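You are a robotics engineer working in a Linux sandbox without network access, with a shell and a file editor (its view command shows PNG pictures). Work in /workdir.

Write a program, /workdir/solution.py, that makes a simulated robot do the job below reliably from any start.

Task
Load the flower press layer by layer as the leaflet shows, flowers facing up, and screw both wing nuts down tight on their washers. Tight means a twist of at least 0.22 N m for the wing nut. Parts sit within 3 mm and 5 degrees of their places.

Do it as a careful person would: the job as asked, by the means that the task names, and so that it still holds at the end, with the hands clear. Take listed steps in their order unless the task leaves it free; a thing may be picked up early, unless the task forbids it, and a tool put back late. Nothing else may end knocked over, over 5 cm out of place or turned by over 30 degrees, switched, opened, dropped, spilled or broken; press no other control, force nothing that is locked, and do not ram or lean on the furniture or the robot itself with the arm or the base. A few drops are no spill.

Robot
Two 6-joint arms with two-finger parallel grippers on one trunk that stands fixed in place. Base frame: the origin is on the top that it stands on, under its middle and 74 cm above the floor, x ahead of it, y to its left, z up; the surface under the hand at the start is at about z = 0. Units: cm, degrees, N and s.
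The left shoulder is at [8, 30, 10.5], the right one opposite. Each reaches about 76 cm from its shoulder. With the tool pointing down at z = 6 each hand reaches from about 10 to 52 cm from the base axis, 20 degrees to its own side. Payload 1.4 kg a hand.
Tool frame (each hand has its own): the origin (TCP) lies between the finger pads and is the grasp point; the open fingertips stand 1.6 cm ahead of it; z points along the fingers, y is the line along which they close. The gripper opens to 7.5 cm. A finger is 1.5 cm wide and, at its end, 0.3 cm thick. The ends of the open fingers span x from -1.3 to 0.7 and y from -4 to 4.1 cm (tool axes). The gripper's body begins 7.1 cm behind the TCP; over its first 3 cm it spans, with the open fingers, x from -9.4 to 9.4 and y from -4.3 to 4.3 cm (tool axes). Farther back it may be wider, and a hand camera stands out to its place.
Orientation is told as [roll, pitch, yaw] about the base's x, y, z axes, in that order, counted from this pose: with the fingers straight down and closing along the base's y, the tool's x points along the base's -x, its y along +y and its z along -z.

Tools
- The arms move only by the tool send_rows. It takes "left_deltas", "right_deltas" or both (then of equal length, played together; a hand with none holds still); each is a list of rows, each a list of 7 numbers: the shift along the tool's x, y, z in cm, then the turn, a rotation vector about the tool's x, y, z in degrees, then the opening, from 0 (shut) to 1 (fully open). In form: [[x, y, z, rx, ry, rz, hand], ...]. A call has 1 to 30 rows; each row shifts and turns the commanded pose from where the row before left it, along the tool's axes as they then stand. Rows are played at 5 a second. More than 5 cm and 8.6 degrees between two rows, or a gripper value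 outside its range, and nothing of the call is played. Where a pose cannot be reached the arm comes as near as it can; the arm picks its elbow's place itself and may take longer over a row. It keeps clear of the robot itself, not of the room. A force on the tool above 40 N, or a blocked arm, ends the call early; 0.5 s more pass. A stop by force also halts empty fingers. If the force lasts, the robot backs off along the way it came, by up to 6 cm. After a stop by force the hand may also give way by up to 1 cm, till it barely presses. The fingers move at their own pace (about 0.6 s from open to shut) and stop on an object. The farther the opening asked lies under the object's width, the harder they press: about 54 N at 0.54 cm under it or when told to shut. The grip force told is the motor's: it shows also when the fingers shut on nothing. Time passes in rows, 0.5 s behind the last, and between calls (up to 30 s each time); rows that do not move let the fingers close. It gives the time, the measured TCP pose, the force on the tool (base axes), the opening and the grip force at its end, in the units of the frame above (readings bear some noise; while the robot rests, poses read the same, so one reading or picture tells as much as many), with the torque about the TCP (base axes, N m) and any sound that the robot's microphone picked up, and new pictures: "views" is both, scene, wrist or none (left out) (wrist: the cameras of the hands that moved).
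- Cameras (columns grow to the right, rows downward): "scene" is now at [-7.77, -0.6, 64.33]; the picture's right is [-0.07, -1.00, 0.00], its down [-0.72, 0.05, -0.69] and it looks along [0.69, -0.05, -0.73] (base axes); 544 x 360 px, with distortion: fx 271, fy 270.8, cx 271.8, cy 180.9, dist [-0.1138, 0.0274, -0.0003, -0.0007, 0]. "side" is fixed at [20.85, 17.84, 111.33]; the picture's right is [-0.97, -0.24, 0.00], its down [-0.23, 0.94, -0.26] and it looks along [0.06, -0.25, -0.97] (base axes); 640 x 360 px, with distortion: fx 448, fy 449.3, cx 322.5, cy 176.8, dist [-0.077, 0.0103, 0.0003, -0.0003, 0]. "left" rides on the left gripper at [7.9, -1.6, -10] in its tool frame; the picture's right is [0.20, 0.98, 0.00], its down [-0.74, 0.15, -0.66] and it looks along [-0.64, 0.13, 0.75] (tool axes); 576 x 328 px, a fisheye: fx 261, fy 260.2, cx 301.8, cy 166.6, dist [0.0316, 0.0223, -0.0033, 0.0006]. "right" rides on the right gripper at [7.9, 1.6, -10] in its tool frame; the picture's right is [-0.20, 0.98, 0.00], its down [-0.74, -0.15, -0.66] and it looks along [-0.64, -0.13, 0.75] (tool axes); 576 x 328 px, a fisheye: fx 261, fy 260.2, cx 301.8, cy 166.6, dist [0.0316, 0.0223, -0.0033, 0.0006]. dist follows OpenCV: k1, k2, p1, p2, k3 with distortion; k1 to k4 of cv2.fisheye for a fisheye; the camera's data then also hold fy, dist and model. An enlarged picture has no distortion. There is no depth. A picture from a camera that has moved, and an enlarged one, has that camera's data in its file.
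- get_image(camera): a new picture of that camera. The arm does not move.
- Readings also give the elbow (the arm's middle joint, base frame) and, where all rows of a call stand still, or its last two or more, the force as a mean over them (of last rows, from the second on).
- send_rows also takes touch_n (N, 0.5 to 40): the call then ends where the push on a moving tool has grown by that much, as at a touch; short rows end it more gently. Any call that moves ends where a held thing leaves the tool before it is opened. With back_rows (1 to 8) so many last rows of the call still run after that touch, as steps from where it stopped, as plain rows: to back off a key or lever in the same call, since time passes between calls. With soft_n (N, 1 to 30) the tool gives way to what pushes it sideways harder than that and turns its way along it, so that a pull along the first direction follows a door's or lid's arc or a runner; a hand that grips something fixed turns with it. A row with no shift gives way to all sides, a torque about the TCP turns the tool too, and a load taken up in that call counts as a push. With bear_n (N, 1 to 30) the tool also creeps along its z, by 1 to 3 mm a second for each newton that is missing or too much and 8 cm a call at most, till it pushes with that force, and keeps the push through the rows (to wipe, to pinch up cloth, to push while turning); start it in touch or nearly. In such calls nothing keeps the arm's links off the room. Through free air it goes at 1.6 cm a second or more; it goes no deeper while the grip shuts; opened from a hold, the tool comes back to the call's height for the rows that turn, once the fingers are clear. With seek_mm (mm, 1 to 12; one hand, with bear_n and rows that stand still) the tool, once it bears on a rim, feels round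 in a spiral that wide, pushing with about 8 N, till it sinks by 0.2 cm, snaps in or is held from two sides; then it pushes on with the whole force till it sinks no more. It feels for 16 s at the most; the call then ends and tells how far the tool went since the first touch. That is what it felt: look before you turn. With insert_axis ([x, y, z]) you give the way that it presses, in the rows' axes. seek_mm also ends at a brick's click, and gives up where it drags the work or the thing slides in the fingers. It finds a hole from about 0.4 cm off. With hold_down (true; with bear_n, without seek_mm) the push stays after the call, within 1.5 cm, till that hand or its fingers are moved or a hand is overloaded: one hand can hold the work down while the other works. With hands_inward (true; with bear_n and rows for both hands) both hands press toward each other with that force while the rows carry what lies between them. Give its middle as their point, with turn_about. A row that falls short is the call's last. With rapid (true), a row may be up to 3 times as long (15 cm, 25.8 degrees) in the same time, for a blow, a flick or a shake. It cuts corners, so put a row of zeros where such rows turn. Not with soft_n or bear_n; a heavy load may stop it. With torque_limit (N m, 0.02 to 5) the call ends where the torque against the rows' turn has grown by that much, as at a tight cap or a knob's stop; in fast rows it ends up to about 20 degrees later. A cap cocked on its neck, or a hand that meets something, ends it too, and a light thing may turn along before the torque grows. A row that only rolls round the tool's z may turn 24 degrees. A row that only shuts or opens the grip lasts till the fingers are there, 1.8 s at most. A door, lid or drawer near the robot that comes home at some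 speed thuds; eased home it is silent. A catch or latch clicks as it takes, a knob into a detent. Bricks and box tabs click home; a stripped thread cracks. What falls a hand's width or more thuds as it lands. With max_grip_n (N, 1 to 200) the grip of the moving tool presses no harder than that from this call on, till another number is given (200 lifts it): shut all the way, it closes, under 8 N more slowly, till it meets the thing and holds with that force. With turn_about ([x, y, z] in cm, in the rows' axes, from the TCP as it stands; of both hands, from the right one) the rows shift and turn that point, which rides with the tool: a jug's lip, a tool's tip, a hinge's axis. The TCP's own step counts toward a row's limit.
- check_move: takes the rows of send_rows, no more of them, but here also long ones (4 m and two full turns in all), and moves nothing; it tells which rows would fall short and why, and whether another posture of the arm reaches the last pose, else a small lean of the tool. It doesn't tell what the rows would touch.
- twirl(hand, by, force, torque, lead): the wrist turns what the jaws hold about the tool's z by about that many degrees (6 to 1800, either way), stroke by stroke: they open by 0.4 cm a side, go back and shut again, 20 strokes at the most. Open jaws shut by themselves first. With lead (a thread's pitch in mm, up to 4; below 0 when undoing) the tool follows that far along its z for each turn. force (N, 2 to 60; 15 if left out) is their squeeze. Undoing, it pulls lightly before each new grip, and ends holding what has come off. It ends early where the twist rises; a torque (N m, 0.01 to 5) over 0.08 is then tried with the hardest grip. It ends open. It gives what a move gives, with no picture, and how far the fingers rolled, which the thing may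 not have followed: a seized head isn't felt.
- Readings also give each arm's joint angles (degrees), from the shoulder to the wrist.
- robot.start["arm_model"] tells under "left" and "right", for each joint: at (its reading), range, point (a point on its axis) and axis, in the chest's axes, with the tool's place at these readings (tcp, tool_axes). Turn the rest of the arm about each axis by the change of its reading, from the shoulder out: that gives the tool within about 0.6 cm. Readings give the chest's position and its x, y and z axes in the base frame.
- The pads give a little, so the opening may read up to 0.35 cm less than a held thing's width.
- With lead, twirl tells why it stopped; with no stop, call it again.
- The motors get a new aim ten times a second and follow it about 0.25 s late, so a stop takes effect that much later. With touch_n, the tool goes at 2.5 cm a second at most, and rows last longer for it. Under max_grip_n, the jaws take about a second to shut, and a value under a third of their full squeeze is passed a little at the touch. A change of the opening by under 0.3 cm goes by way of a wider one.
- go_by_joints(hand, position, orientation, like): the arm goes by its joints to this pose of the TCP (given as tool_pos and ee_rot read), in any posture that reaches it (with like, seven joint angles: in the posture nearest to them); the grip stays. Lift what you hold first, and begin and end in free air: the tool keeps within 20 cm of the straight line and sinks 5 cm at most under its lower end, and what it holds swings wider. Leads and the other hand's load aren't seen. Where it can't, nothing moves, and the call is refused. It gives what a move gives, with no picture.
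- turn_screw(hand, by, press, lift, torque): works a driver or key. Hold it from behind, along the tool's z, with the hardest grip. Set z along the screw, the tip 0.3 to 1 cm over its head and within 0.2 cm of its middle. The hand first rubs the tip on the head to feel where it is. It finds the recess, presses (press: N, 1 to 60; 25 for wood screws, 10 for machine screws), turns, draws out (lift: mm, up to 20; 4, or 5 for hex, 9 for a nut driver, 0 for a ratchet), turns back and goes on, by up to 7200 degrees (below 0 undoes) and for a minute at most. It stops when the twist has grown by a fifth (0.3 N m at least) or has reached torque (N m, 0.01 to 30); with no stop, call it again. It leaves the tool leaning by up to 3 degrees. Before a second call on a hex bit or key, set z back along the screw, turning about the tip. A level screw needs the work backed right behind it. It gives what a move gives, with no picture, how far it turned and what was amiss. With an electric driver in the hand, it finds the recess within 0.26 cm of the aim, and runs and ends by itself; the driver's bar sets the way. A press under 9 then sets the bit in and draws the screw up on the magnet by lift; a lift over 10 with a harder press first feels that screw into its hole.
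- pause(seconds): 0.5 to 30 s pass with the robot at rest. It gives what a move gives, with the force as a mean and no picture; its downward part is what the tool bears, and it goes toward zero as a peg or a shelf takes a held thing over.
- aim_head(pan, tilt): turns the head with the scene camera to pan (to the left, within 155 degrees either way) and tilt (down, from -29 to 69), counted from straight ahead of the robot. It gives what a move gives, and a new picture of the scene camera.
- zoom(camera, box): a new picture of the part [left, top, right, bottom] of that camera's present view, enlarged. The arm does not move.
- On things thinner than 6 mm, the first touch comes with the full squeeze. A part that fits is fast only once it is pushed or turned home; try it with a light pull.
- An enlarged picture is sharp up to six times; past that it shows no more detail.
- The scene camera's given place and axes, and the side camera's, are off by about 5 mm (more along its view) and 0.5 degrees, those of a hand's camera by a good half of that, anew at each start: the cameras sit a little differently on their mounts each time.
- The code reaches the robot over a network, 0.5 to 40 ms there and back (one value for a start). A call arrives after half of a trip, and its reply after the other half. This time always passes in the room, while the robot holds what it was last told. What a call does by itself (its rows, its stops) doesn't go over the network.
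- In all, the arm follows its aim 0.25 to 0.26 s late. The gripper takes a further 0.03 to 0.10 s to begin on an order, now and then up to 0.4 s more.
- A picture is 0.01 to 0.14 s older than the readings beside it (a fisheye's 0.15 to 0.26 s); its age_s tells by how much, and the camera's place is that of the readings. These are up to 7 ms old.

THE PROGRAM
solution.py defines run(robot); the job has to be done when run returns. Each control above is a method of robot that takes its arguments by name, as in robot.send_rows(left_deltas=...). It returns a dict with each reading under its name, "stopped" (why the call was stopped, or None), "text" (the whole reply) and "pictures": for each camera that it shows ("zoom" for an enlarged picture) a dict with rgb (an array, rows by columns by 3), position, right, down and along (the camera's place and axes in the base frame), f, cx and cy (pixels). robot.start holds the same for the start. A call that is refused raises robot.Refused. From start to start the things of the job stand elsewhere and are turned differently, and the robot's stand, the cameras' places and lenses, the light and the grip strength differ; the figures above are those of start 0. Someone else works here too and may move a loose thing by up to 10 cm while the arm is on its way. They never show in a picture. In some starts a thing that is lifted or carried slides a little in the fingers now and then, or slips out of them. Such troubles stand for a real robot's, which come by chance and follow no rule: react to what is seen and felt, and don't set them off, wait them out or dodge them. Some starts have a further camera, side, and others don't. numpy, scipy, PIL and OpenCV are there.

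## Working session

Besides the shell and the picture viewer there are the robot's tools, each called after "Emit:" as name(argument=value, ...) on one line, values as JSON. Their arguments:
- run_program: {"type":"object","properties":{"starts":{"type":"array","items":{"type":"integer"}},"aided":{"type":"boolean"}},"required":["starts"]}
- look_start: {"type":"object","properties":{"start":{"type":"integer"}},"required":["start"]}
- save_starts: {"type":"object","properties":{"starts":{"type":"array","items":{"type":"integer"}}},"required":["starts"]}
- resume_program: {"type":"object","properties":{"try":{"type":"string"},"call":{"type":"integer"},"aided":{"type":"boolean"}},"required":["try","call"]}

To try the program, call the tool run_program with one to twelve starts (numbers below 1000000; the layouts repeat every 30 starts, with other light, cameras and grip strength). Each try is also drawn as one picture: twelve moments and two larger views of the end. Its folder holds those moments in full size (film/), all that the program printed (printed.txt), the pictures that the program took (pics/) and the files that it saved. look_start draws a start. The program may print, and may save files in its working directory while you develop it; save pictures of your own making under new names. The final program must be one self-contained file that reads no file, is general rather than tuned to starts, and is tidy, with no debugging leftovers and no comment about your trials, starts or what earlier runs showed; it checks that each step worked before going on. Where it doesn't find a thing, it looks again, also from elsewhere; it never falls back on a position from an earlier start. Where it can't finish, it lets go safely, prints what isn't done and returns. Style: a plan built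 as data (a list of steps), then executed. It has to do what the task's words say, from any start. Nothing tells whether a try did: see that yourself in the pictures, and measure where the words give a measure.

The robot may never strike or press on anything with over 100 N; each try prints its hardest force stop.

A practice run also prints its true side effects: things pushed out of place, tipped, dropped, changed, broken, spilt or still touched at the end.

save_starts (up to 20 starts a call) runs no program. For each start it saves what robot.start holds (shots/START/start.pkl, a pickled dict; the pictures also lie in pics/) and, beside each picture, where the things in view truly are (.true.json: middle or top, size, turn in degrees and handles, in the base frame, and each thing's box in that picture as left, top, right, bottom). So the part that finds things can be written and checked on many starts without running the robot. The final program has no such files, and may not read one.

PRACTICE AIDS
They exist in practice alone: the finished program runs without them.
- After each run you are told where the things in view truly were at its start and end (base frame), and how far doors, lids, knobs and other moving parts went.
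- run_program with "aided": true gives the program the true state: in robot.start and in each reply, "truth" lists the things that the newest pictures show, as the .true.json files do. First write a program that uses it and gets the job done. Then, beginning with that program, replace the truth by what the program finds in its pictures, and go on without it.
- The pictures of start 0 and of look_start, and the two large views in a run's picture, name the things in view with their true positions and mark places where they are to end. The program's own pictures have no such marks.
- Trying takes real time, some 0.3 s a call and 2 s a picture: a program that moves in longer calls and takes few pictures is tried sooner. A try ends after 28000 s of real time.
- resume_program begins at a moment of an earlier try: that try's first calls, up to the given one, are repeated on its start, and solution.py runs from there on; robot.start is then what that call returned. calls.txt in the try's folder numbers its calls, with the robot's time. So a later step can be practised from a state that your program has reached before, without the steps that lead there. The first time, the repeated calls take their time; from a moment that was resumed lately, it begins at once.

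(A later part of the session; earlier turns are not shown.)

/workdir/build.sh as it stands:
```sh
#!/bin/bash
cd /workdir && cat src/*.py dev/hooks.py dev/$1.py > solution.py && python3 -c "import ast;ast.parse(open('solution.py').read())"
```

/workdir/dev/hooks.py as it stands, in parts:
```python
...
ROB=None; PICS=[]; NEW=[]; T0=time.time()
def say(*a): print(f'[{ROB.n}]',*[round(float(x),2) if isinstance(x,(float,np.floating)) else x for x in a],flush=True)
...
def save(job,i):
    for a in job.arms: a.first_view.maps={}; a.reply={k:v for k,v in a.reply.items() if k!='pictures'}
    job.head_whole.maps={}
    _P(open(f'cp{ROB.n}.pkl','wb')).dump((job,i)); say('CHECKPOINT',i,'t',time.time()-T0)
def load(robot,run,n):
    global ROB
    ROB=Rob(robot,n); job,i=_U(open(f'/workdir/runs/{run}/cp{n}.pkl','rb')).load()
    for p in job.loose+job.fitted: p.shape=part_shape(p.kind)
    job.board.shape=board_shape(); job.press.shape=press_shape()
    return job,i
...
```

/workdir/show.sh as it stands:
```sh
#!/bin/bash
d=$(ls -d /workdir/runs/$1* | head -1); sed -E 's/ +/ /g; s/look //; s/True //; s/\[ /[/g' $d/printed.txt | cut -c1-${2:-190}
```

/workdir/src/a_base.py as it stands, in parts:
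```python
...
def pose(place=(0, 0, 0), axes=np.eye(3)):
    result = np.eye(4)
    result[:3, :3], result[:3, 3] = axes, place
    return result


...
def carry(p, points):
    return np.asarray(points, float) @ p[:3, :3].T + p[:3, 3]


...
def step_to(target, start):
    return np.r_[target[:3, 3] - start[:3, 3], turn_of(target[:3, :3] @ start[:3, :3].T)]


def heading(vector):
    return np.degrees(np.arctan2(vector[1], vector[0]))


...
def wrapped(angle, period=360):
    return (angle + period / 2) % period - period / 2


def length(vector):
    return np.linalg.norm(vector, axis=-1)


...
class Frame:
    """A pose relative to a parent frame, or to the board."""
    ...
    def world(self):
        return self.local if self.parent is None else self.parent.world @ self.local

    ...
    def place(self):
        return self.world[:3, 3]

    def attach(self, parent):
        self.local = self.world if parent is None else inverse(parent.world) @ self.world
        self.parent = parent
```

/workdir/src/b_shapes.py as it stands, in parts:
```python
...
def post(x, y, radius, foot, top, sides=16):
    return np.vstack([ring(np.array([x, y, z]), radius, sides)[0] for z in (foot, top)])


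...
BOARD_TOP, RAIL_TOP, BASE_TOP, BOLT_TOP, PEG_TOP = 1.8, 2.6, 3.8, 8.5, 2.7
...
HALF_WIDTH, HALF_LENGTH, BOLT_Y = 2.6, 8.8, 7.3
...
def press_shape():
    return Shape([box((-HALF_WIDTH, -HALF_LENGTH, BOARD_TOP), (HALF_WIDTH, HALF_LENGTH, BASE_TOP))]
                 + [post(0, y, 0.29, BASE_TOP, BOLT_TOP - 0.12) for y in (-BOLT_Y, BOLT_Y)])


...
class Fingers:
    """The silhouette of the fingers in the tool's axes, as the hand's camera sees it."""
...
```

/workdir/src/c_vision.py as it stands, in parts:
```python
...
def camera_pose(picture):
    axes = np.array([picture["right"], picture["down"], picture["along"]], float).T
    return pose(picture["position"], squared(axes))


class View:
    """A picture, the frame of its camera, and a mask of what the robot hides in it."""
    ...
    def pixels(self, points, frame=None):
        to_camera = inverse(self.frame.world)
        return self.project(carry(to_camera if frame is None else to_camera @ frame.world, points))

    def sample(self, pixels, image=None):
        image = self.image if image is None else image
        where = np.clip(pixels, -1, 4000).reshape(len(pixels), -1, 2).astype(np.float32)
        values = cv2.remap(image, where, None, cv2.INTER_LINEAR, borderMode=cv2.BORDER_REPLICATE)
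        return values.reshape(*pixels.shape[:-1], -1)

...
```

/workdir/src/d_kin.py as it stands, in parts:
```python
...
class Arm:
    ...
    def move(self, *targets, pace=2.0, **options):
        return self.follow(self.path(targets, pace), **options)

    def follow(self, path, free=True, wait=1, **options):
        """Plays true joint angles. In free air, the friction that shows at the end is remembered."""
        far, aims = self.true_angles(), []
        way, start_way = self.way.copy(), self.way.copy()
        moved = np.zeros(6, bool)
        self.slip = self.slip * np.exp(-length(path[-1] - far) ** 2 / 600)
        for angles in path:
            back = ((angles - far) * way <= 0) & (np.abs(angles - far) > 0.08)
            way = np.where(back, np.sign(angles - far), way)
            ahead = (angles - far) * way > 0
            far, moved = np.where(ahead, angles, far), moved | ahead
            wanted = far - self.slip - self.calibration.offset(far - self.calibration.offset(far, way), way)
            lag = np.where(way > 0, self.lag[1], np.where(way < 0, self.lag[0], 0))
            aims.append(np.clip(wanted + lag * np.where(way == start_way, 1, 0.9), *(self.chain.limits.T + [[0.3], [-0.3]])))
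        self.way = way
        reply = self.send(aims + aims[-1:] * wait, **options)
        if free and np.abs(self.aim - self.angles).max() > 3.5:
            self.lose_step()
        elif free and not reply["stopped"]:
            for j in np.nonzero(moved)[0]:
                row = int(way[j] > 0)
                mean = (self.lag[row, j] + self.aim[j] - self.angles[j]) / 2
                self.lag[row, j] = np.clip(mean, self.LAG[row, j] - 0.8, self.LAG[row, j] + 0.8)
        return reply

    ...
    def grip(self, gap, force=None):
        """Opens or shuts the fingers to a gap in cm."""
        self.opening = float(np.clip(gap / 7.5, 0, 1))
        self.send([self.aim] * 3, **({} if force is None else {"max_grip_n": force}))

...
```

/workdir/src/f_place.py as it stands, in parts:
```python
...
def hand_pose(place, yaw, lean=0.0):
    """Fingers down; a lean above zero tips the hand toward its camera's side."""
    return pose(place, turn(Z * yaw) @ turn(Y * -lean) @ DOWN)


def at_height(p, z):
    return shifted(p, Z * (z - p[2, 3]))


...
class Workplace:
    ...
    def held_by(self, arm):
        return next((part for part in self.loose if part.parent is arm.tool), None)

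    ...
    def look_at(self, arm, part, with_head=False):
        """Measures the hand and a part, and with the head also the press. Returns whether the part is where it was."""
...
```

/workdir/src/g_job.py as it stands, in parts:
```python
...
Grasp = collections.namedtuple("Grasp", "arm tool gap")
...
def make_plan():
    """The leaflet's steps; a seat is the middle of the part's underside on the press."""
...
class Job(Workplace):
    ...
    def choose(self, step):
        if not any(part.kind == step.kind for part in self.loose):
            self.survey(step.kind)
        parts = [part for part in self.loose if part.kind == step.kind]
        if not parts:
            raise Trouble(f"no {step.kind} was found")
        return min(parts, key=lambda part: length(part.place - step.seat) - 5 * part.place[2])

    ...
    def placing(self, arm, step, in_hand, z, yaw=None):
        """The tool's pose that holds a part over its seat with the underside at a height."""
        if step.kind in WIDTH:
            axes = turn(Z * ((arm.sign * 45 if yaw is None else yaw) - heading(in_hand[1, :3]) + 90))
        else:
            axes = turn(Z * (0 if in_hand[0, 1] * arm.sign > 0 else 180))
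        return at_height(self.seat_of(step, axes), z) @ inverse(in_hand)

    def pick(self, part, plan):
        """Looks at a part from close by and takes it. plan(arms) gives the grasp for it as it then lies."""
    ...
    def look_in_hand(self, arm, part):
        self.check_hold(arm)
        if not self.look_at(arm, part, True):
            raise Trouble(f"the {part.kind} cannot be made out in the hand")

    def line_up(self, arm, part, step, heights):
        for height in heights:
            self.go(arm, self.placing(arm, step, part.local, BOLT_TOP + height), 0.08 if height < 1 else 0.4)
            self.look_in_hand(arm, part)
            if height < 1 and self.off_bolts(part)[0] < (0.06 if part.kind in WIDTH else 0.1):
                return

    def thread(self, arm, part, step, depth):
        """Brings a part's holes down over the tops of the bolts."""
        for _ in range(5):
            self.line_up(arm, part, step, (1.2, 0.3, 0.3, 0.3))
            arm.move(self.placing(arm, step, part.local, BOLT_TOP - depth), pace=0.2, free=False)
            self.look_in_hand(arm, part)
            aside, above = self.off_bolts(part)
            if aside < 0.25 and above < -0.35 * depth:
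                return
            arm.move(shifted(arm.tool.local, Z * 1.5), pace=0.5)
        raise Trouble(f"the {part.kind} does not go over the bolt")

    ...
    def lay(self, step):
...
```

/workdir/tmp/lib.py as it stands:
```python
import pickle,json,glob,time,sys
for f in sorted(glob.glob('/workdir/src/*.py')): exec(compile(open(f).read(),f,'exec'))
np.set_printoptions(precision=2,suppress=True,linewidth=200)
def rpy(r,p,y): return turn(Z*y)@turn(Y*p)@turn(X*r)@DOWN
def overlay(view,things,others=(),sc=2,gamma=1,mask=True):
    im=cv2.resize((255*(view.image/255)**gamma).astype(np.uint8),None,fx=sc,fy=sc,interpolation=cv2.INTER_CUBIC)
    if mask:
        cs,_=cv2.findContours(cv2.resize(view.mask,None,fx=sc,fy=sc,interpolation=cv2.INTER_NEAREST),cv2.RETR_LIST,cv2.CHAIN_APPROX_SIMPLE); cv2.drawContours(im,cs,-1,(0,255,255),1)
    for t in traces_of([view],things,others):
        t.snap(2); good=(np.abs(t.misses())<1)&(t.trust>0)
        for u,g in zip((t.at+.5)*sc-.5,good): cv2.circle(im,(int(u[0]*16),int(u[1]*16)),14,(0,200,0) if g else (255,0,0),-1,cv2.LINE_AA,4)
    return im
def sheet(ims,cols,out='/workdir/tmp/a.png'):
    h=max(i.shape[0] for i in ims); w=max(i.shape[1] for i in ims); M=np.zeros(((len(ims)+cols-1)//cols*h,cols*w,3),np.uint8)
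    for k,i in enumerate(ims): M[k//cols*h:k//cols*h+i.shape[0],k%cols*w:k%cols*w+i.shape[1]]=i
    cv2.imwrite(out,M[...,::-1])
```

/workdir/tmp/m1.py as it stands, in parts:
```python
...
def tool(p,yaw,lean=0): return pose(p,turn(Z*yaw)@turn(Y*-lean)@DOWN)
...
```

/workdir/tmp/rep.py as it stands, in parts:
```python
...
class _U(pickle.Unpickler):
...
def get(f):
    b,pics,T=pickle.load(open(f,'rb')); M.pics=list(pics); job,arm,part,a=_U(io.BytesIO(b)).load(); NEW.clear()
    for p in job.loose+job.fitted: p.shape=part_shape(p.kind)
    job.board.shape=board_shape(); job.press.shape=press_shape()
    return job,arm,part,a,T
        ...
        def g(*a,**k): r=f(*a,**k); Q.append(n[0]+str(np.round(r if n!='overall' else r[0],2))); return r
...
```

View /workdir/tmp/a.png

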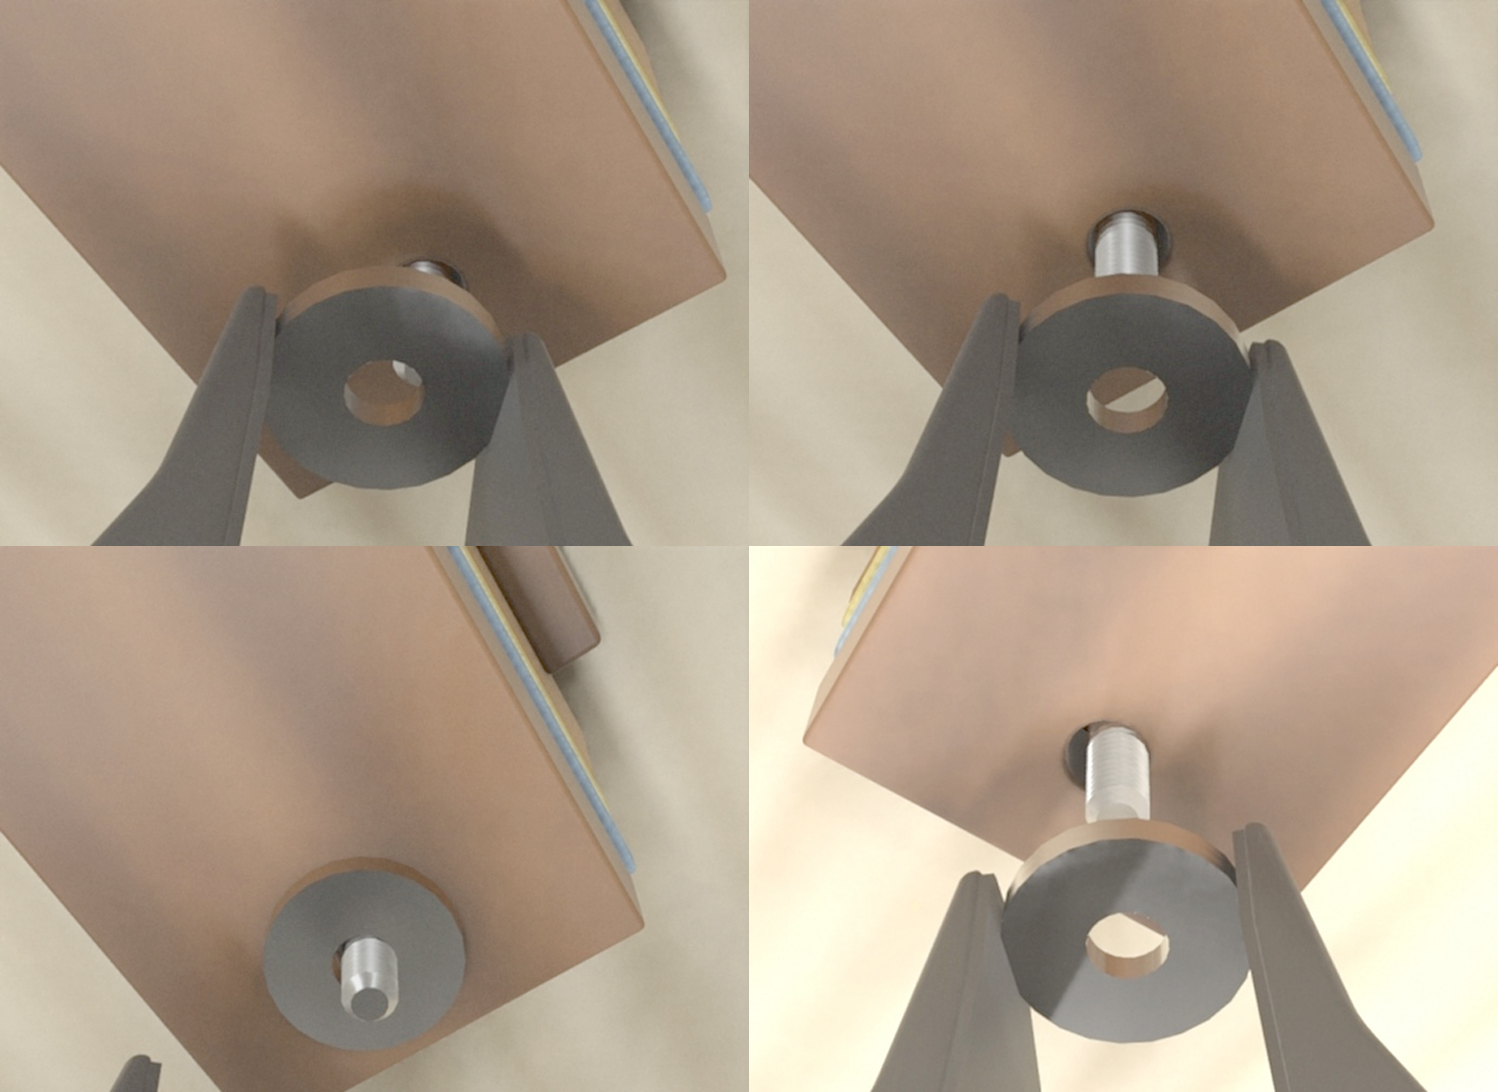

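```bash
cd /workdir && cat > tmp/r4.py <<'E'
exec(open('/workdir/tmp/rep.py').read())
for f in sorted(glob.glob('runs/015_start5/look*.pkl'))[2:]:
    b,pics,T=pickle.load(open(f,'rb')); p0=list(pics[0].values())[0]; p1=pics[1]['zoom']
    a=View({**p0,'rgb':cv2.imdecode(p0['rgb'],1)},Frame(camera_pose(p0))); z=View({**p1,'rgb':cv2.imdecode(p1['rgb'],1)},Frame(camera_pose(p1)))
    # resample the zoom into the fisheye's pixels, and find the shift of the far part (top strip) and of the fingers (bottom strip)
    uv=np.stack(np.meshgrid(np.arange(576),np.arange(576)),-1); rays=np.dstack([(uv-z.centre)/z.focal,np.ones((576,576))])
    at=a.pixels(carry(z.frame.local,rays*15)); w=a.sample(at).mean(2); g=cv2.GaussianBlur(z.image.mean(2),(0,0),3)
    out=[]
    for sl in (np.s_[10:190,10:566],np.s_[380:566,10:566]):
        W=np.eye(2,3,dtype=np.float32)
        try: cc,W=cv2.findTransformECC(np.ascontiguousarray(g[sl]),np.ascontiguousarray(w[sl]),W,cv2.MOTION_TRANSLATION,(3,100,1e-6),None,5)
        except cv2.error: pass
        out.append(W[:,2])
    print(f[-8:-4],p0.get('age_s'),p1.get('age_s'),np.array(p1['position'])-p0['position'],'far',out[0],'fingers',out[1])
E
python3 tmp/r4.py; grep -n "" runs/015_start5/calls.txt | sed -n 440,447p
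```

```text
0324 0.225 0.215 [-0.04 -0.02  0.05] far [-8.03  6.68] fingers [-1.88  0.54]
0329 0.213 0.204 [-0.01 -0.02  0.03] far [-8.2   7.96] fingers [-1.17  0.94]
0333 0.215 0.211 [0.01 0.   0.01] far [-8.98  6.52] fingers [-1.3  -1.42]
0337 0.219 0.216 [ 0.01 -0.01  0.01] far [-10.21   8.98] fingers [-0.87 -1.09]
0341 0.2 0.224 [0. 0. 0.] far [ 0.14 -0.16] fingers [-2.81 -1.81]
0346 0.209 0.226 [0.01 0.   0.02] far [-15.07  -5.4 ] fingers [-0.74 -2.83]
0350 0.197 0.22 [ 0.   -0.01  0.01] far [-6.1   6.67] fingers [-2.19 -0.75]
0354 0.208 0.218 [0. 0. 0.] far [2.03 5.61] fingers [-2.89 -1.79]
0359 0.217 0.227 [0.01 0.   0.  ] far [-14.26   5.31] fingers [-1.27 -1.3 ]
0363 0.214 0.225 [ 0.   -0.01  0.  ] far [-11.29   1.62] fingers [-1.82 -0.88]
0367 0.212 0.212 [0. 0. 0.] far [-8.98  4.45] fingers [-1.88 -1.33]
0371 0.21 0.217 [0. 0. 0.] far [0.21 1.68] fingers [-2.9  -1.61]
0376 0.219 0.196 [ 0.01 -0.01  0.01] far [-16.97   1.39] fingers [-0.43 -1.12]
0380 0.2 0.2 [ 0.01 -0.01  0.02] far [-9.73  6.84] fingers [ 0.05 -1.61]
0385 0.202 0.222 [ 0.01 -0.01  0.01] far [-10.23   0.54] fingers [-0.53 -1.45]
0389 0.22 0.226 [-0.01 -0.02 -0.05] far [-8.48 10.38] fingers [-1.68  3.85]
0393 0.224 0.225 [0. 0. 0.] far [0.88 3.48] fingers [-2.9  -1.59]
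0398 0.21 0.2 [ 0.01 -0.01 -0.01] far [-13.2    1.61] fingers [-0.18 -0.62]
0402 0.194 0.205 [-0.01  0.06  0.04] far [-7.08 -3.28] fingers [-4.02 -6.62]
0407 0.216 0.226 [-0.01  0.    0.01] far [-8.33  6.5 ] fingers [-2.24 -0.04]
0412 0.198 0.198 [ 0.01 -0.01  0.02] far [-5.35  4.86] fingers [-0.91 -1.07]
0416 0.216 0.223 [0.   0.   0.01] far [1.35 3.82] fingers [-2.81 -2.6 ]
0422 0.225 0.216 [0.   0.   0.01] far [ 3.66 -1.96] fingers [-2.23 -3.66]
0427 0.208 0.215 [0.01 0.   0.  ] far [0.9  8.25] fingers [-4.13 -0.06]
0432 0.22 0.204 [0. 0. 0.] far [-2.26 10.85] fingers [-3.54  0.45]
0440 0.205 0.198 [0.01 0.   0.  ] far [11.38  3.03] fingers [-4.05 -1.04]
0444 0.196 0.203 [0.04 0.02 0.02] far [-12.67 -11.14] fingers [-9.44 -2.03]
0452 0.217 0.217 [ 0.06  0.06 -0.05] far [5.6  4.82] fingers [-11.86   2.76]
0460 0.221 0.222 [0.01 0.01 0.  ] far [7.3  2.08] fingers [-5.16 -0.45]
0464 0.226 0.206 [ 0.    0.   -0.01] far [-3.29 -3.25] fingers [-2.19 -1.36]
0470 0.205 0.202 [0. 0. 0.] far [-6.45 -5.06] fingers [-2.77 -2.31]
440:440 505.8 s zoom
441:441 508.2 s send_rows
442:442 508.2 s get_image
443:443 508.6 s zoom
444:444 508.6 s zoom
445:445 511.5 s send_rows
446:446 513.2 s send_rows
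447:447 515.0 s send_rows
```

```bash
cd /workdir && cat > tmp/ed.py <<'E'
def sub(f,a,b,n=1):
    f='/workdir/'+f; s=open(f).read(); assert s.count(a)>=1,(f,a); open(f,'w').write(s.replace(a,b) if n==0 else s.replace(a,b,n))
def cut(f,start,end,new):
    f='/workdir/'+f; s=open(f).read(); a=s.index(start); b=s.index(end,a) if end else len(s); open(f,'w').write(s[:a]+new+s[b:])
E
python3 - <<'E'
exec(open('/workdir/tmp/ed.py').read())
sub('src/d_kin.py','free=True, wait=1,','free=True, wait=4,')
sub('src/b_shapes.py','''                 + [post(0, y, 0.29, BASE_TOP, BOLT_TOP - 0.12) for y in (-BOLT_Y, BOLT_Y)])''',
'''                 + [np.vstack([post(0, y, 0.285, BASE_TOP, BOLT_TOP - 0.2), post(0, y, 0.18, BASE_TOP, BOLT_TOP)]) for y in (-BOLT_Y, BOLT_Y)])''')
E
cat > dev/e9.py <<'E'
def run(robot):
    job,i=load(robot,'011_start5',307)
    job.press.local=pose([-0.05,0,0])
    for k,p in enumerate(job.fitted): p.local=pose([0,0,3.8+0.39*k])
    for p in job.loose:
        if p.kind=='washer': p.local=at_height(p.local,PEG_TOP)
    for i in (7,8):
        job.lay(make_plan()[i]); save(job,i+1)
E
./build.sh e9
```

```text
(no output)
```

Emit:
resume_program(try="011_start5", call=307, aided=true)

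```text
start 5: the program ran to its end; ended at 457 s after 61 calls; force stops 0; side effects: none; picture: runs/016_start5/film.png
truly, at the start (base frame, cm): press card middle [30.7, 22.5, 2.8], turned -90.0 degrees; yellow flower sheet middle [38.9, -28.5, 2.8], turned -90.0 degrees; white blotter middle [38.9, 22.5, 2.8], turned -90.0 degrees; press card middle [22.5, -28.5, 2.8], turned -90.0 degrees; blue flower sheet middle [22.5, 22.5, 2.8], turned -90.0 degrees; white blotter middle [47.1, 22.5, 2.8], turned -90.0 degrees; press plate middle [30.7, -28.5, 3.2], turned -90.0 degrees; press washer middle [26.5, 0.0, 2.9], turned -90.0 degrees; press washer middle [26.5, -6.0, 2.9], turned -90.0 degrees; wing nut middle [22.9, 6.4, 2.9], turned 24.0 degrees; wing nut middle [21.0, -8.1, 2.9], turned -61.0 degrees; flower press leaflet middle [63.0, 27.0, 13.3], turned -90.0 degrees; yellow painting shirt middle [62.1, -18.9, 3.8], its own corners (two of the hem, then the upper outer ends) [[64.4, -15.9, 0.5], [63.4, -21.7, 0.5], [65.3, -28.4, 0.5], [57.8, -13.9, 0.5]], the middle of its top edge [61.7, -22.4, 6.4], 18% lying open; washing basket middle [62.7, -20.0, 3.0], turned -90.0 degrees; press base middle [37.5, -3.0, 5.1], turned -90.0 degrees; drawing board middle [34.5, -3.0, 1.5], turned -90.0 degrees
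truly, at the end (base frame, cm): press card middle [37.4, -3.0, 4.0], turned -90.0 degrees; yellow flower sheet middle [37.4, -3.1, 4.4], turned -90.0 degrees; white blotter middle [37.5, -3.0, 4.8], turned -90.0 degrees; press card middle [37.5, -3.1, 5.2], turned -90.0 degrees; blue flower sheet middle [37.3, -2.9, 5.6], turned -90.0 degrees; white blotter middle [37.5, -2.9, 5.9], turned -90.0 degrees; press plate middle [37.3, -3.0, 6.7], turned -90.0 degrees; press washer middle [37.4, 4.2, 7.5], turned -91.0 degrees; press washer middle [37.5, -10.3, 7.5], turned -90.0 degrees; wing nut middle [22.9, 6.4, 2.9], turned 24.0 degrees; wing nut middle [21.0, -8.1, 2.9], turned -61.0 degrees; press base middle [37.4, -3.0, 5.1], turned -90.0 degrees; drawing board middle [34.5, -3.0, 1.5], turned -90.0 degrees; yellow painting shirt middle [62.1, -18.9, 3.8], its own corners (two of the hem, then the upper outer ends) [[64.4, -15.9, 0.5], [63.4, -21.7, 0.5], [65.3, -28.4, 0.5], [57.8, -13.9, 0.5]], the middle of its top edge [61.7, -22.4, 6.4], 18% lying open; flower press leaflet middle [63.0, 27.0, 13.3], turned -90.0 degrees; washing basket middle [62.7, -20.0, 3.0], turned -90.0 degrees
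[312] look l washer True o[  0.88 670.39] p0.89 tool [ 0.13  0.58  0.24  0.1  -0.81  0.31] part [-11.07   3.05   2.86] tilt 0.16 bolt  err [-0.07  0.05  0.11] press 
[316] look l washer True o[  0.83 504.33] p0.94 tool [ 0.03  0.06  0.03  0.08 -0.04 -0.03] part [-11.09   3.04   2.86] tilt 0.05 bolt  err [-0.09  0.04  0.11] press 
[319] grip (0, 30) 2.11 26.8
[324] look l washer True o[  0.9  784.85] p0.7 tool [ 0.08 -0.64  0.05  0.43 -0.43  0.12] part [0.13 6.83 9.35] tilt 1.91 bolt [0.49 0.85] err [-0.07 -0.07 -0.  ] press [-0.11 -0.03 -0.21]
[328] look l washer True o[  0.98 774.09] p0.7 tool [-0.04 -0.01 -0.05 -0.04  0.04 -0.03] part [-0.11  7.24  8.54] tilt 0.46 bolt [0.04 0.04] err [-0.01  0.04 -0.01] press [-0.11 -0.03 -0.13]
[332] look l washer True o[  0.94 788.56] p0.59 tool [ 0.04 -0.04  0.1  -0.07 -0.03  0.09] part [-0.03  7.28  7.79] tilt 0.61 bolt [ 0.05 -0.71] err [-0.03 -0.02 -0.06] press [-0.09 -0.01 -0.1 ]
[334] grip (3.59,) 3.59 0.0
[338] look l washer True o[  0.97 795.07] p0.7 tool [-0.06 -0.05  0.02  0.14 -0.22 -0.12] part [-0.14  7.23  7.36] tilt 1.69 bolt [ 0.09 -1.14] err [-0.05  0.03  0.01] press [-0.09 -0.01 -0.05]
[338] CHECKPOINT 8 t 46.22
[343] look r washer True o[  0.87 643.28] p0.89 tool [ 0.27 -0.55  0.01 -1.07 -0.01  0.05] part [-11.05  -2.99   2.81] tilt 0.13 bolt  err [-0.05  0.01  0.06] press 
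[347] look r washer True o[  0.84 498.71] p0.9 tool [ 0.02 -0.07  0.   -0.05  0.05 -0.06] part [-11.07  -2.97   2.83] tilt 0.1 bolt  err [-0.07  0.03  0.08] press 
[349] grip (0, 30) 2.11 27.6
[354] look r washer True o[  0.96 763.84] p0.79 tool [ 0.06  0.24  0.23 -0.05 -0.21 -0.15] part [ 0.11 -7.17  9.52] tilt 2.24 bolt [0.23 1.02] err [-0.   -0.07 -0.03] press [-0.08  0.01 -0.09]
[358] look r washer True o[  0.97 751.51] p0.73 tool [ 0.02  0.04  0.04 -0.01 -0.11 -0.03] part [-0.13 -7.25  8.68] tilt 0.16 bolt [0.04 0.18] err [-0.03 -0.05 -0.07] press [-0.1   0.01 -0.1 ]
[362] look r washer True o[  0.94 740.82] p0.67 tool [-0.03 -0.01  0.01  0.02  0.07  0.07] part [-0.12 -7.31  7.88] tilt 0.49 bolt [ 0.02 -0.62] err [-0.02 -0.01 -0.07] press [-0.1  -0.   -0.04]
[364] grip (3.59,) 3.59 0.1
[368] look r washer True o[  0.97 715.55] p0.73 tool [ 0.06 -0.03  0.01 -0.06 -0.17 -0.16] part [-0.05 -7.38  7.31] tilt 1.75 bolt [ 0.12 -1.19] err [-0.05 -0.08 -0.04] press [-0.11  0.   -0.12]
[368] CHECKPOINT 9 t 85.16
```

```bash
cd /workdir && ./show.sh 016
```

```text
[312] l washer o[0.88 670.39] p0.89 tool [0.13 0.58 0.24 0.1 -0.81 0.31] part [-11.07 3.05 2.86] tilt 0.16 bolt err [-0.07 0.05 0.11] press 
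[316] l washer o[0.83 504.33] p0.94 tool [0.03 0.06 0.03 0.08 -0.04 -0.03] part [-11.09 3.04 2.86] tilt 0.05 bolt err [-0.09 0.04 0.11] press 
[319] grip (0, 30) 2.11 26.8
[324] l washer o[0.9 784.85] p0.7 tool [0.08 -0.64 0.05 0.43 -0.43 0.12] part [0.13 6.83 9.35] tilt 1.91 bolt [0.49 0.85] err [-0.07 -0.07 -0. ] press [-0.11 -0.03 -0.21]
[328] l washer o[0.98 774.09] p0.7 tool [-0.04 -0.01 -0.05 -0.04 0.04 -0.03] part [-0.11 7.24 8.54] tilt 0.46 bolt [0.04 0.04] err [-0.01 0.04 -0.01] press [-0.11 -0.03 -0.13]
[332] l washer o[0.94 788.56] p0.59 tool [0.04 -0.04 0.1 -0.07 -0.03 0.09] part [-0.03 7.28 7.79] tilt 0.61 bolt [0.05 -0.71] err [-0.03 -0.02 -0.06] press [-0.09 -0.01 -0.1 ]
[334] grip (3.59,) 3.59 0.0
[338] l washer o[0.97 795.07] p0.7 tool [-0.06 -0.05 0.02 0.14 -0.22 -0.12] part [-0.14 7.23 7.36] tilt 1.69 bolt [0.09 -1.14] err [-0.05 0.03 0.01] press [-0.09 -0.01 -0.05]
[338] CHECKPOINT 8 t 46.22
[343] r washer o[0.87 643.28] p0.89 tool [0.27 -0.55 0.01 -1.07 -0.01 0.05] part [-11.05 -2.99 2.81] tilt 0.13 bolt err [-0.05 0.01 0.06] press 
[347] r washer o[0.84 498.71] p0.9 tool [0.02 -0.07 0. -0.05 0.05 -0.06] part [-11.07 -2.97 2.83] tilt 0.1 bolt err [-0.07 0.03 0.08] press 
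[349] grip (0, 30) 2.11 27.6
[354] r washer o[0.96 763.84] p0.79 tool [0.06 0.24 0.23 -0.05 -0.21 -0.15] part [0.11 -7.17 9.52] tilt 2.24 bolt [0.23 1.02] err [-0. -0.07 -0.03] press [-0.08 0.01 -0.09]
[358] r washer o[0.97 751.51] p0.73 tool [0.02 0.04 0.04 -0.01 -0.11 -0.03] part [-0.13 -7.25 8.68] tilt 0.16 bolt [0.04 0.18] err [-0.03 -0.05 -0.07] press [-0.1 0.01 -0.1 ]
[362] r washer o[0.94 740.82] p0.67 tool [-0.03 -0.01 0.01 0.02 0.07 0.07] part [-0.12 -7.31 7.88] tilt 0.49 bolt [0.02 -0.62] err [-0.02 -0.01 -0.07] press [-0.1 -0. -0.04]
[364] grip (3.59,) 3.59 0.1
[368] r washer o[0.97 715.55] p0.73 tool [0.06 -0.03 0.01 -0.06 -0.17 -0.16] part [-0.05 -7.38 7.31] tilt 1.75 bolt [0.12 -1.19] err [-0.05 -0.08 -0.04] press [-0.11 0. -0.12]
[368] CHECKPOINT 9 t 85.16
```

```bash
cd /workdir && python3 - <<'E'
exec(open('/workdir/tmp/ed.py').read())
sub('src/g_job.py','(1.2, 0.3, 0.3, 0.3)','(1.5, 0.45, 0.45, 0.45)')
E
cat > dev/e10.py <<'E'
def nut_truth(job,y):
    return min([t for t in ROB.truth if t['name']=='wing nut'],key=lambda t:length(np.array(t['centre'])-job.c-[0,y,9]))
def rd(arm): 
    r=arm.reply; s=arm.side; return 'F',np.array(r[s+'_ft_force']),'T',np.array(r[s+'_torque']),'lag',arm.aim-arm.angles,'gap',arm.gap,'tool',arm.tool.place,round(heading(arm.tool.world[:3,1])-90,1)
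def run(robot):
    job,i=load(robot,'016_start5',368); step=make_plan()[9]
    part=job.choose(step); arm=job.arms[0]
    def plan(arms):
        tools=[part.world@hand_pose([0,0,0.7+Fingers.TIP],f) for f in (0,180)]
        return Grasp(arm,max(tools,key=arm.room_at),5.8)
    job.pick(part,plan)
    job.line_up(arm,part,step,(1.5,0.45,0.45,0.45)); say(*rd(arm)); save(job,9)
    arm.move(job.placing(arm,step,part.local,BOLT_TOP-0.6),pace=0.3,free=False); say(*rd(arm))
    job.look_in_hand(arm,part); say(nut_truth(job,7.3)); save(job,9)
    for yaw in range(15,-146,-30):
        arm.move(job.placing(arm,step,part.local,BOLT_TOP-0.7,yaw),pace=1.4,free=False); say(*rd(arm))
        job.look_in_hand(arm,part); t=nut_truth(job,7.3); say(t['centre'],t['yaw'],t['tilt'],t['foot_top_z'])
    save(job,9)
E
./build.sh e10
```

```text
(no output)
```

Emit:
resume_program(try="016_start5", call=368, aided=true)

```text
start 5: the program ran to its end; ended at 518 s after 49 calls; force stops 0; side effects: press nut0 is still touched; picture: runs/017_start5/film.png
truly, at the start (base frame, cm): press card middle [30.7, 22.5, 2.8], turned -90.0 degrees; yellow flower sheet middle [38.9, -28.5, 2.8], turned -90.0 degrees; white blotter middle [38.9, 22.5, 2.8], turned -90.0 degrees; press card middle [22.5, -28.5, 2.8], turned -90.0 degrees; blue flower sheet middle [22.5, 22.5, 2.8], turned -90.0 degrees; white blotter middle [47.1, 22.5, 2.8], turned -90.0 degrees; press plate middle [30.7, -28.5, 3.2], turned -90.0 degrees; press washer middle [26.5, 0.0, 2.9], turned -90.0 degrees; press washer middle [26.5, -6.0, 2.9], turned -90.0 degrees; wing nut middle [22.9, 6.4, 2.9], turned 24.0 degrees; wing nut middle [21.0, -8.1, 2.9], turned -61.0 degrees; flower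 press leaflet middle [63.0, 27.0, 13.3], turned -90.0 degrees; yellow painting shirt middle [62.1, -18.9, 3.8], its own corners (two of the hem, then the upper outer ends) [[64.4, -15.9, 0.5], [63.4, -21.7, 0.5], [65.3, -28.4, 0.5], [57.8, -13.9, 0.5]], the middle of its top edge [61.7, -22.4, 6.4], 18% lying open; washing basket middle [62.7, -20.0, 3.0], turned -90.0 degrees; press base middle [37.5, -3.0, 5.1], turned -90.0 degrees; drawing board middle [34.5, -3.0, 1.5], turned -90.0 degrees
truly, at the end (base frame, cm): press card middle [37.4, -3.0, 4.0], turned -91.0 degrees; yellow flower sheet middle [37.4, -3.1, 4.4], turned -90.0 degrees; white blotter middle [37.5, -2.9, 4.8], turned -90.0 degrees; press card middle [37.5, -3.1, 5.2], turned -90.0 degrees; blue flower sheet middle [37.3, -2.9, 5.6], turned -90.0 degrees; white blotter middle [37.5, -2.9, 6.0], turned -90.0 degrees; press plate middle [37.3, -3.0, 6.8], turned -90.0 degrees; press washer middle [37.4, 4.3, 7.5], turned -91.0 degrees; press washer middle [37.4, -10.3, 7.5], turned -90.0 degrees; wing nut middle [37.5, 4.3, 9.3], turned -45.0 degrees; wing nut middle [21.0, -8.1, 2.9], turned -61.0 degrees; press base middle [37.5, -3.0, 5.2], turned -90.0 degrees; drawing board middle [34.5, -3.0, 1.5], turned -90.0 degrees; washing basket middle [62.7, -49.0, 3.0], turned -90.0 degrees; blue painting shirt middle [63.3, -50.1, 3.8], its own corners (two of the hem, then the upper outer ends) [[61.0, -53.1, 0.5], [62.0, -47.3, 0.5], [60.1, -40.6, 0.5], [67.6, -55.1, 0.5]], the middle of its top edge [63.7, -46.6, 6.4], 17% lying open; flower press leaflet middle [63.0, 27.0, 13.3], turned -90.0 degrees
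 0.01] part [-0.17  7.29  8.33] tilt 0.76 bolt [ 0.07 -0.17] err [-0.08 -0.01  0.01] press [-0.1  -0.01 -0.04]
[393] {'name': 'wing nut', 'centre': [37.4, 4.3, 9.4], 'size': [4.0, 1.5, 2.2], 'yaw': 135.0, 'tilt': 0, 'foot_top_z': [8.3, 10.4]}
[393] CHECKPOINT 9 t 92.61
[394] F [-3.1  3.1 -0.5] T [0.22 0.04 0.05] lag [ 0.43  1.71 -1.1   0.37 -1.   -1.51] gap 3.89 tool [ 0.01  7.46 10.53] 15.5
[397] look l nut True o[  0.91 921.74] m[0.85 0.95] tool [-0.06 -0.07  0.05  0.05 -0.22 -0.1 ] part [-0.12  7.37  8.34] tilt 0.54 bolt [ 0.11 -0.16] err [-0.03  0.07  0.12] press [-0.08 -0.01 -0.27]
[397] [37.4, 4.3, 9.3] 105.0 0 [8.3, 10.4]
[398] F [-4.   3.6 -1.5] T [ 0.07 -0.07  0.08] lag [ 0.36  1.73 -1.16  0.07 -0.86 -1.26] gap 3.89 tool [-0.1   7.43 10.5 ] -15.1
[401] look l nut True o[   0.89 1183.66] m[0.85 0.82] tool [ 0.11 -0.12  0.05  0.02 -0.36  0.04] part [-0.07  7.34  8.31] tilt 0.33 bolt [ 0.08 -0.19] err [-0.07  0.04  0.08] press [-0.05 -0.02 -0.33]
[401] [37.5, 4.3, 9.3] 75.0 0 [8.3, 10.4]
[402] F [-3.7  3.7 -0.6] T [ 0.02 -0.11  0.07] lag [ 0.36  1.32 -0.54 -0.28 -0.85 -1.2 ] gap 3.89 tool [-0.05  7.36 10.47] -45.2
[405] look l nut True o[   0.77 1233.37] m[0.8  0.78] tool [ 0.12 -0.08  0.07 -0.06 -0.03  0.02] part [0.04 7.32 8.23] tilt 0.13 bolt [ 0.07 -0.27] err [0.04 0.02 0.01] press [-0.06 -0.02 -0.31]
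[405] [37.5, 4.3, 9.3] 45.0 0 [8.2, 10.4]
[406] F [ 3.5 -3.2  4.1] T [-0.01  0.15  0.09] lag [ 0.33 -1.1   1.34 -1.25  0.65 -1.42] gap 3.89 tool [ 0.05  7.22 10.62] -75.0
[409] look l nut True o[  0.84 696.14] m[0.78 0.83] tool [ 0.03  0.02 -0.08  0.13  0.15 -0.  ] part [0.06 7.33 8.3 ] tilt 0.12 bolt [ 0.09 -0.2 ] err [0.06 0.03 0.08] press [-0.07 -0.03 -0.52]
[409] [37.5, 4.3, 9.3] 15.0 0 [8.2, 10.4]
[410] F [ 3.1 -3.4  4. ] T [0.03 0.18 0.07] lag [ 0.27 -1.18  1.25 -1.46  0.63 -1.28] gap 3.89 tool [-0.02  7.23 10.58] -105.4
[413] look l nut True o[  0.86 482.8 ] m[0.82 0.81] tool [-0.1   0.08  0.02 -0.11 -0.36  0.22] part [-0.07  7.39  8.37] tilt 0.73 bolt [ 0.25 -0.13] err [0.02 0.09 0.15] press [ 0.1  -0.01 -0.49]
[413] [37.4, 4.3, 9.3] -15.0 1 [8.2, 10.5]
[414] F [ 1.7 -3.3  2.5] T [0.13 0.18 0.12] lag [ 0.17 -1.2   1.17 -1.68  0.83 -1.58] gap 3.89 tool [-0.08  7.28 10.51] -135.1
[417] look l nut True o[  0.78 859.38] m[0.78 0.91] tool [-0.02  0.    0.04 -0.09 -0.32  0.09] part [-0.02  7.33  8.32] tilt 0.4 bolt [ 0.14 -0.18] err [-0.03  0.04  0.09] press [ 0.1  -0.01 -0.06]
[417] [37.5, 4.3, 9.3] -45.0 1 [8.2, 10.4]
[417] CHECKPOINT 9 t 157.6
```

```bash
cd /workdir && ./show.sh 017 | head -22
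```

```text
[373] l nut o[0.82 504.27] m[0.87 0.86] tool [0.22 0.29 0.02 -0.24 -0.51 0.02] part [-14.55 9.38 1.77] tilt 0.84 bolt err [0.03 -0.01 -0.05] press 
[377] l nut o[0.91 448.01] m[0.91 0.91] tool [0.07 -0.02 0.06 -0.11 0.04 -0.03] part [-14.55 9.39 1.78] tilt 0.49 bolt err [0.04 -0. -0.05] press 
[379] grip (0, 30) 3.89 27.1
[384] l nut o[0.96 767.12] m[0.87 0.64] m[0.86 0.64] tool [-0.07 -0.09 -0.04 0.09 -0.21 -0.07] part [-0.12 7.37 9.62] tilt 2.43 bolt [0.1 1.12] err [0.01 -0.06 -0. ] press [-0.1 -0.02 -0.12]
[389] l nut o[0.96 769.59] m[0.86 0.65] tool [-0.01 -0.01 -0.08 0.02 0.03 -0.02] part [-0.1 7.26 8.87] tilt 0.27 bolt [0.02 0.37] err [-0.1 -0.05 0.05] press [-0.09 -0.02 -0.04]
[389] F [3.5 -2.6 0.9] T [0.04 0.03 0.01] lag [-0.58 -1.8 0.99 -1.19 -1.04 -1.28] gap 3.89 tool [-0.05 7.29 11.15] 45.0
[389] CHECKPOINT 9 t 84.19
[390] F [4.1 -2.2 2.7] T [0.19 0.11 -0.03] lag [-0.58 -1.32 1.13 -1.54 -1.04 -1.19] gap 3.89 tool [-0.11 7.36 10.55] 45.0
[393] l nut o[0.95 774. ] m[0.84 0.59] m[0.84 0.59] tool [-0.02 -0.02 0.04 -0.02 -0.05 0.01] part [-0.17 7.29 8.33] tilt 0.76 bolt [0.07 -0.17] err [-0.08 -0.01 0.01] press [-0.1 -0.01 -0.04
[393] {'name': 'wing nut', 'centre': [37.4, 4.3, 9.4], 'size': [4.0, 1.5, 2.2], 'yaw': 135.0, 'tilt': 0, 'foot_top_z': [8.3, 10.4]}
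[393] CHECKPOINT 9 t 92.61
[394] F [-3.1 3.1 -0.5] T [0.22 0.04 0.05] lag [0.43 1.71 -1.1 0.37 -1. -1.51] gap 3.89 tool [0.01 7.46 10.53] 15.5
[397] l nut o[0.91 921.74] m[0.85 0.95] tool [-0.06 -0.07 0.05 0.05 -0.22 -0.1 ] part [-0.12 7.37 8.34] tilt 0.54 bolt [0.11 -0.16] err [-0.03 0.07 0.12] press [-0.08 -0.01 -0.27]
[397] [37.4, 4.3, 9.3] 105.0 0 [8.3, 10.4]
[398] F [-4. 3.6 -1.5] T [0.07 -0.07 0.08] lag [0.36 1.73 -1.16 0.07 -0.86 -1.26] gap 3.89 tool [-0.1 7.43 10.5 ] -15.1
[401] l nut o[0.89 1183.66] m[0.85 0.82] tool [0.11 -0.12 0.05 0.02 -0.36 0.04] part [-0.07 7.34 8.31] tilt 0.33 bolt [0.08 -0.19] err [-0.07 0.04 0.08] press [-0.05 -0.02 -0.33]
[401] [37.5, 4.3, 9.3] 75.0 0 [8.3, 10.4]
[402] F [-3.7 3.7 -0.6] T [0.02 -0.11 0.07] lag [0.36 1.32 -0.54 -0.28 -0.85 -1.2 ] gap 3.89 tool [-0.05 7.36 10.47] -45.2
[405] l nut o[0.77 1233.37] m[0.8 0.78] tool [0.12 -0.08 0.07 -0.06 -0.03 0.02] part [0.04 7.32 8.23] tilt 0.13 bolt [0.07 -0.27] err [0.04 0.02 0.01] press [-0.06 -0.02 -0.31]
[405] [37.5, 4.3, 9.3] 45.0 0 [8.2, 10.4]
[406] F [3.5 -3.2 4.1] T [-0.01 0.15 0.09] lag [0.33 -1.1 1.34 -1.25 0.65 -1.42] gap 3.89 tool [0.05 7.22 10.62] -75.0
[409] l nut o[0.84 696.14] m[0.78 0.83] tool [0.03 0.02 -0.08 0.13 0.15 -0. ] part [0.06 7.33 8.3 ] tilt 0.12 bolt [0.09 -0.2 ] err [0.06 0.03 0.08] press [-0.07 -0.03 -0.52]
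```

```bash
cd /workdir && python3 - <<'E'
s=open('/workdir/dev/e10.py').read().split('def run')[0]
s+='''def run(robot):
    job,i=load(robot,'017_start5',417); step=make_plan()[9]; arm=job.arms[0]; part=job.held_by(arm)
    job.press.local=pose([-0.05,0,0]); job.fitted[6].local=pose([0,0,6.14])
    for k in range(22):
        part.attach(None); arm.grip(5.6)
        z=part.place[2]; yaw=wrapped(heading(part.world[:3,0])-50,180)+50
        at=lambda yaw,z: job.press.world@hand_pose([0,7.3,z+0.7+Fingers.TIP],yaw)
        arm.move(at(yaw,z),pace=1.5)
        job.look_at(arm,part,True); t=nut_truth(job,7.3); say('truth',t['centre'],t['yaw'],t['tilt'],t['foot_top_z'],step_to(arm.tool.local,at(yaw,z)))
        z=part.place[2]; yaw=wrapped(heading(part.world[:3,0])-50,180)+50; save(job,9)
        arm.grip(0,20); part.attach(arm.tool)
        r=arm.move(at(-130,z-0.2),pace=1.5,free=False,torque_limit=0.15); say(*rd(arm))
        if r['stopped']: print(r['text']); break
    save(job,9)
'''
open('/workdir/dev/e11.py','w').write(s)
E
./build.sh e11
```

```text
(no output)
```

Emit:
resume_program(try="017_start5", call=417, aided=true)

```text
start 5: the program ran to its end; ended at 782 s after 107 calls; force stops 0; side effects: press nut0 is still touched; picture: runs/018_start5/film.png
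truly, at the start (base frame, cm): press card middle [30.7, 22.5, 2.8], turned -90.0 degrees; yellow flower sheet middle [38.9, -28.5, 2.8], turned -90.0 degrees; white blotter middle [38.9, 22.5, 2.8], turned -90.0 degrees; press card middle [22.5, -28.5, 2.8], turned -90.0 degrees; blue flower sheet middle [22.5, 22.5, 2.8], turned -90.0 degrees; white blotter middle [47.1, 22.5, 2.8], turned -90.0 degrees; press plate middle [30.7, -28.5, 3.2], turned -90.0 degrees; press washer middle [26.5, 0.0, 2.9], turned -90.0 degrees; press washer middle [26.5, -6.0, 2.9], turned -90.0 degrees; wing nut middle [22.9, 6.4, 2.9], turned 24.0 degrees; wing nut middle [21.0, -8.1, 2.9], turned -61.0 degrees; flower press leaflet middle [63.0, 27.0, 13.3], turned -90.0 degrees; yellow painting shirt middle [62.1, -18.9, 3.8], its own corners (two of the hem, then the upper outer ends) [[64.4, -15.9, 0.5], [63.4, -21.7, 0.5], [65.3, -28.4, 0.5], [57.8, -13.9, 0.5]], the middle of its top edge [61.7, -22.4, 6.4], 18% lying open; washing basket middle [62.7, -20.0, 3.0], turned -90.0 degrees; press base middle [37.5, -3.0, 5.1], turned -90.0 degrees; drawing board middle [34.5, -3.0, 1.5], turned -90.0 degrees
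truly, at the end (base frame, cm): press card middle [37.5, -3.1, 4.0], turned -91.0 degrees; yellow flower sheet middle [37.4, -3.2, 4.4], turned -91.0 degrees; white blotter middle [37.6, -3.0, 4.8], turned -91.0 degrees; press card middle [37.6, -3.2, 5.2], turned -91.0 degrees; blue flower sheet middle [37.4, -2.9, 5.6], turned -90.0 degrees; white blotter middle [37.6, -3.0, 6.0], turned -90.0 degrees; press plate middle [37.4, -3.1, 6.8], turned -91.0 degrees; press washer middle [37.6, 4.2, 7.5], turned -91.0 degrees; press washer middle [37.5, -10.4, 7.5], turned -91.0 degrees; wing nut middle [37.6, 4.3, 8.8], turned 128.0 degrees; wing nut middle [21.0, -8.1, 2.9], turned -61.0 degrees; press base middle [37.5, -3.0, 5.1], turned -91.0 degrees; drawing board middle [34.5, -3.0, 1.5], turned -90.0 degrees; washing basket middle [62.7, -49.0, 3.0], turned -90.0 degrees; blue painting shirt middle [63.3, -50.1, 3.8], its own corners (two of the hem, then the upper outer ends) [[61.0, -53.1, 0.5], [62.0, -47.3, 0.5], [60.1, -40.6, 0.5], [67.6, -55.1, 0.5]], the middle of its top edge [63.7, -46.6, 6.4], 17% lying open; flower press leaflet middle [63.0, 27.0, 13.3], turned -90.0 degrees
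5.6,) 5.59 0.2
[504] look l nut True o[  0.93 780.87] m[0.79 0.82] tool [-0.02 -0.07 -0.01  0.1  -0.03  0.  ] part [0.02 7.24 7.77] tilt 0.24 bolt [ 0.01 -0.73] err [-0.08 -0.07 -0.06] press [-0.03 -0.07 -0.44]
[504] truth [37.6, 4.3, 8.9] 141.0 0 [7.8, 9.9] [-0.07 -0.2  -0.05 -0.02 -0.08  0.26]
[504] CHECKPOINT 9 t 352.54
[505] grip (0, 20) 3.89 16.4
[507] F [ 2.4 -2.3  1.7] T [-0.07 -0.03  0.09] lag [ 0.22 -1.73  1.13 -1.03 -0.2  -1.63] gap 3.89 tool [ 0.17  7.34 10.04] -129.9
[508] grip (5.6,) 5.59 0.0
[513] look l nut True o[  0.9  786.96] m[0.79 0.86] tool [-0.04 -0.11 -0.02  0.13 -0.    0.02] part [0.03 7.24 7.71] tilt 0.26 bolt [ 0.02 -0.79] err [-0.07 -0.06 -0.01] press [-0.01 -0.06 -0.48]
[513] truth [37.6, 4.3, 8.8] -39.0 0 [7.7, 9.9] [-0.08 -0.13  0.03  0.25  0.04 -0.25]
[513] CHECKPOINT 9 t 381.16
[514] grip (0, 20) 3.89 16.1
[516] F [ 3.2 -2.2  2.3] T [0.04 0.1  0.1 ] lag [ 0.25 -1.1   0.53 -0.61 -0.77 -1.98] gap 3.89 tool [ 0.03  7.31 10.07] -129.5
[517] grip (5.6,) 5.59 0.0
[522] look l nut True o[  0.94 780.6 ] m[0.79 0.61] m[0.79 0.62] tool [ 0.03 -0.05 -0.04  0.31 -0.1   0.08] part [0.   7.23 7.66] tilt 0.47 bolt [ 0.01 -0.84] err [-0.    0.02 -0.06] press [-0.04 -0.09 -0.35]
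[522] truth [37.5, 4.2, 8.8] 142.0 0 [7.7, 9.8] [ 0.1  -0.08 -0.02  0.45  0.01 -0.24]
[522] CHECKPOINT 9 t 410.37
[523] grip (0, 20) 3.89 16.5
[524] STOPPED send_rows stopped in row 4 (left hand): the torque grew by the amount asked; the commanded pose is now the measured one
[524] F [ 2.  -0.2  2.2] T [ 0.    0.   -0.21] lag [0. 0. 0. 0. 0. 0.] gap 3.89 tool [0.16 7.41 9.85] 35.6
clock: 782.1
left_tool_pos: [37.39, 3.59, 10.09]
left_ee_rot: [-2.0, -0.8, 35.4]
left_ft_force: [2.0, -0.2, 2.2]
left_torque: [0.0, 0.0, -0.21]
left_finger_gap: 3.89
left_gripper_force: 16.6
left_joint angles: [34.3, 32.7, 0.0, 67.7, 77.4, 90.1, 69.7]
left_elbow: [19.41, 20.78, 32.7]
right_tool_pos: [34.97, -39.34, 12.95]
right_ee_rot: [-0.4, -1.7, -5.1]
right_ft_force: [-0.1, 0.4, 0.5]
right_torque: [-0.03, 0.01, -0.02]
right_finger_gap: 3.59
right_gripper_force: 0.0
right_joint angles: [-16.3, 15.0, 0.0, 86.2, 77.1, 90.1, -11.1]
right_elbow: [14.49, -32.51, 36.01]
left joints allow a turn about the tool's z of: [200.0, -40.0]
chest position: [0.01, 0.01, 10.51]
chest axes: [[1.0, 0.0, 0.0], [0.0, 1.0, 0.0], [0.0, 0.0, 1.0]]
head pan, tilt: [-3.5, 56.0]
stopped in row 4 (left hand): the torque grew by the amount asked; the commanded pose is now the measured one
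[524] CHECKPOINT 9 t 416.17
```

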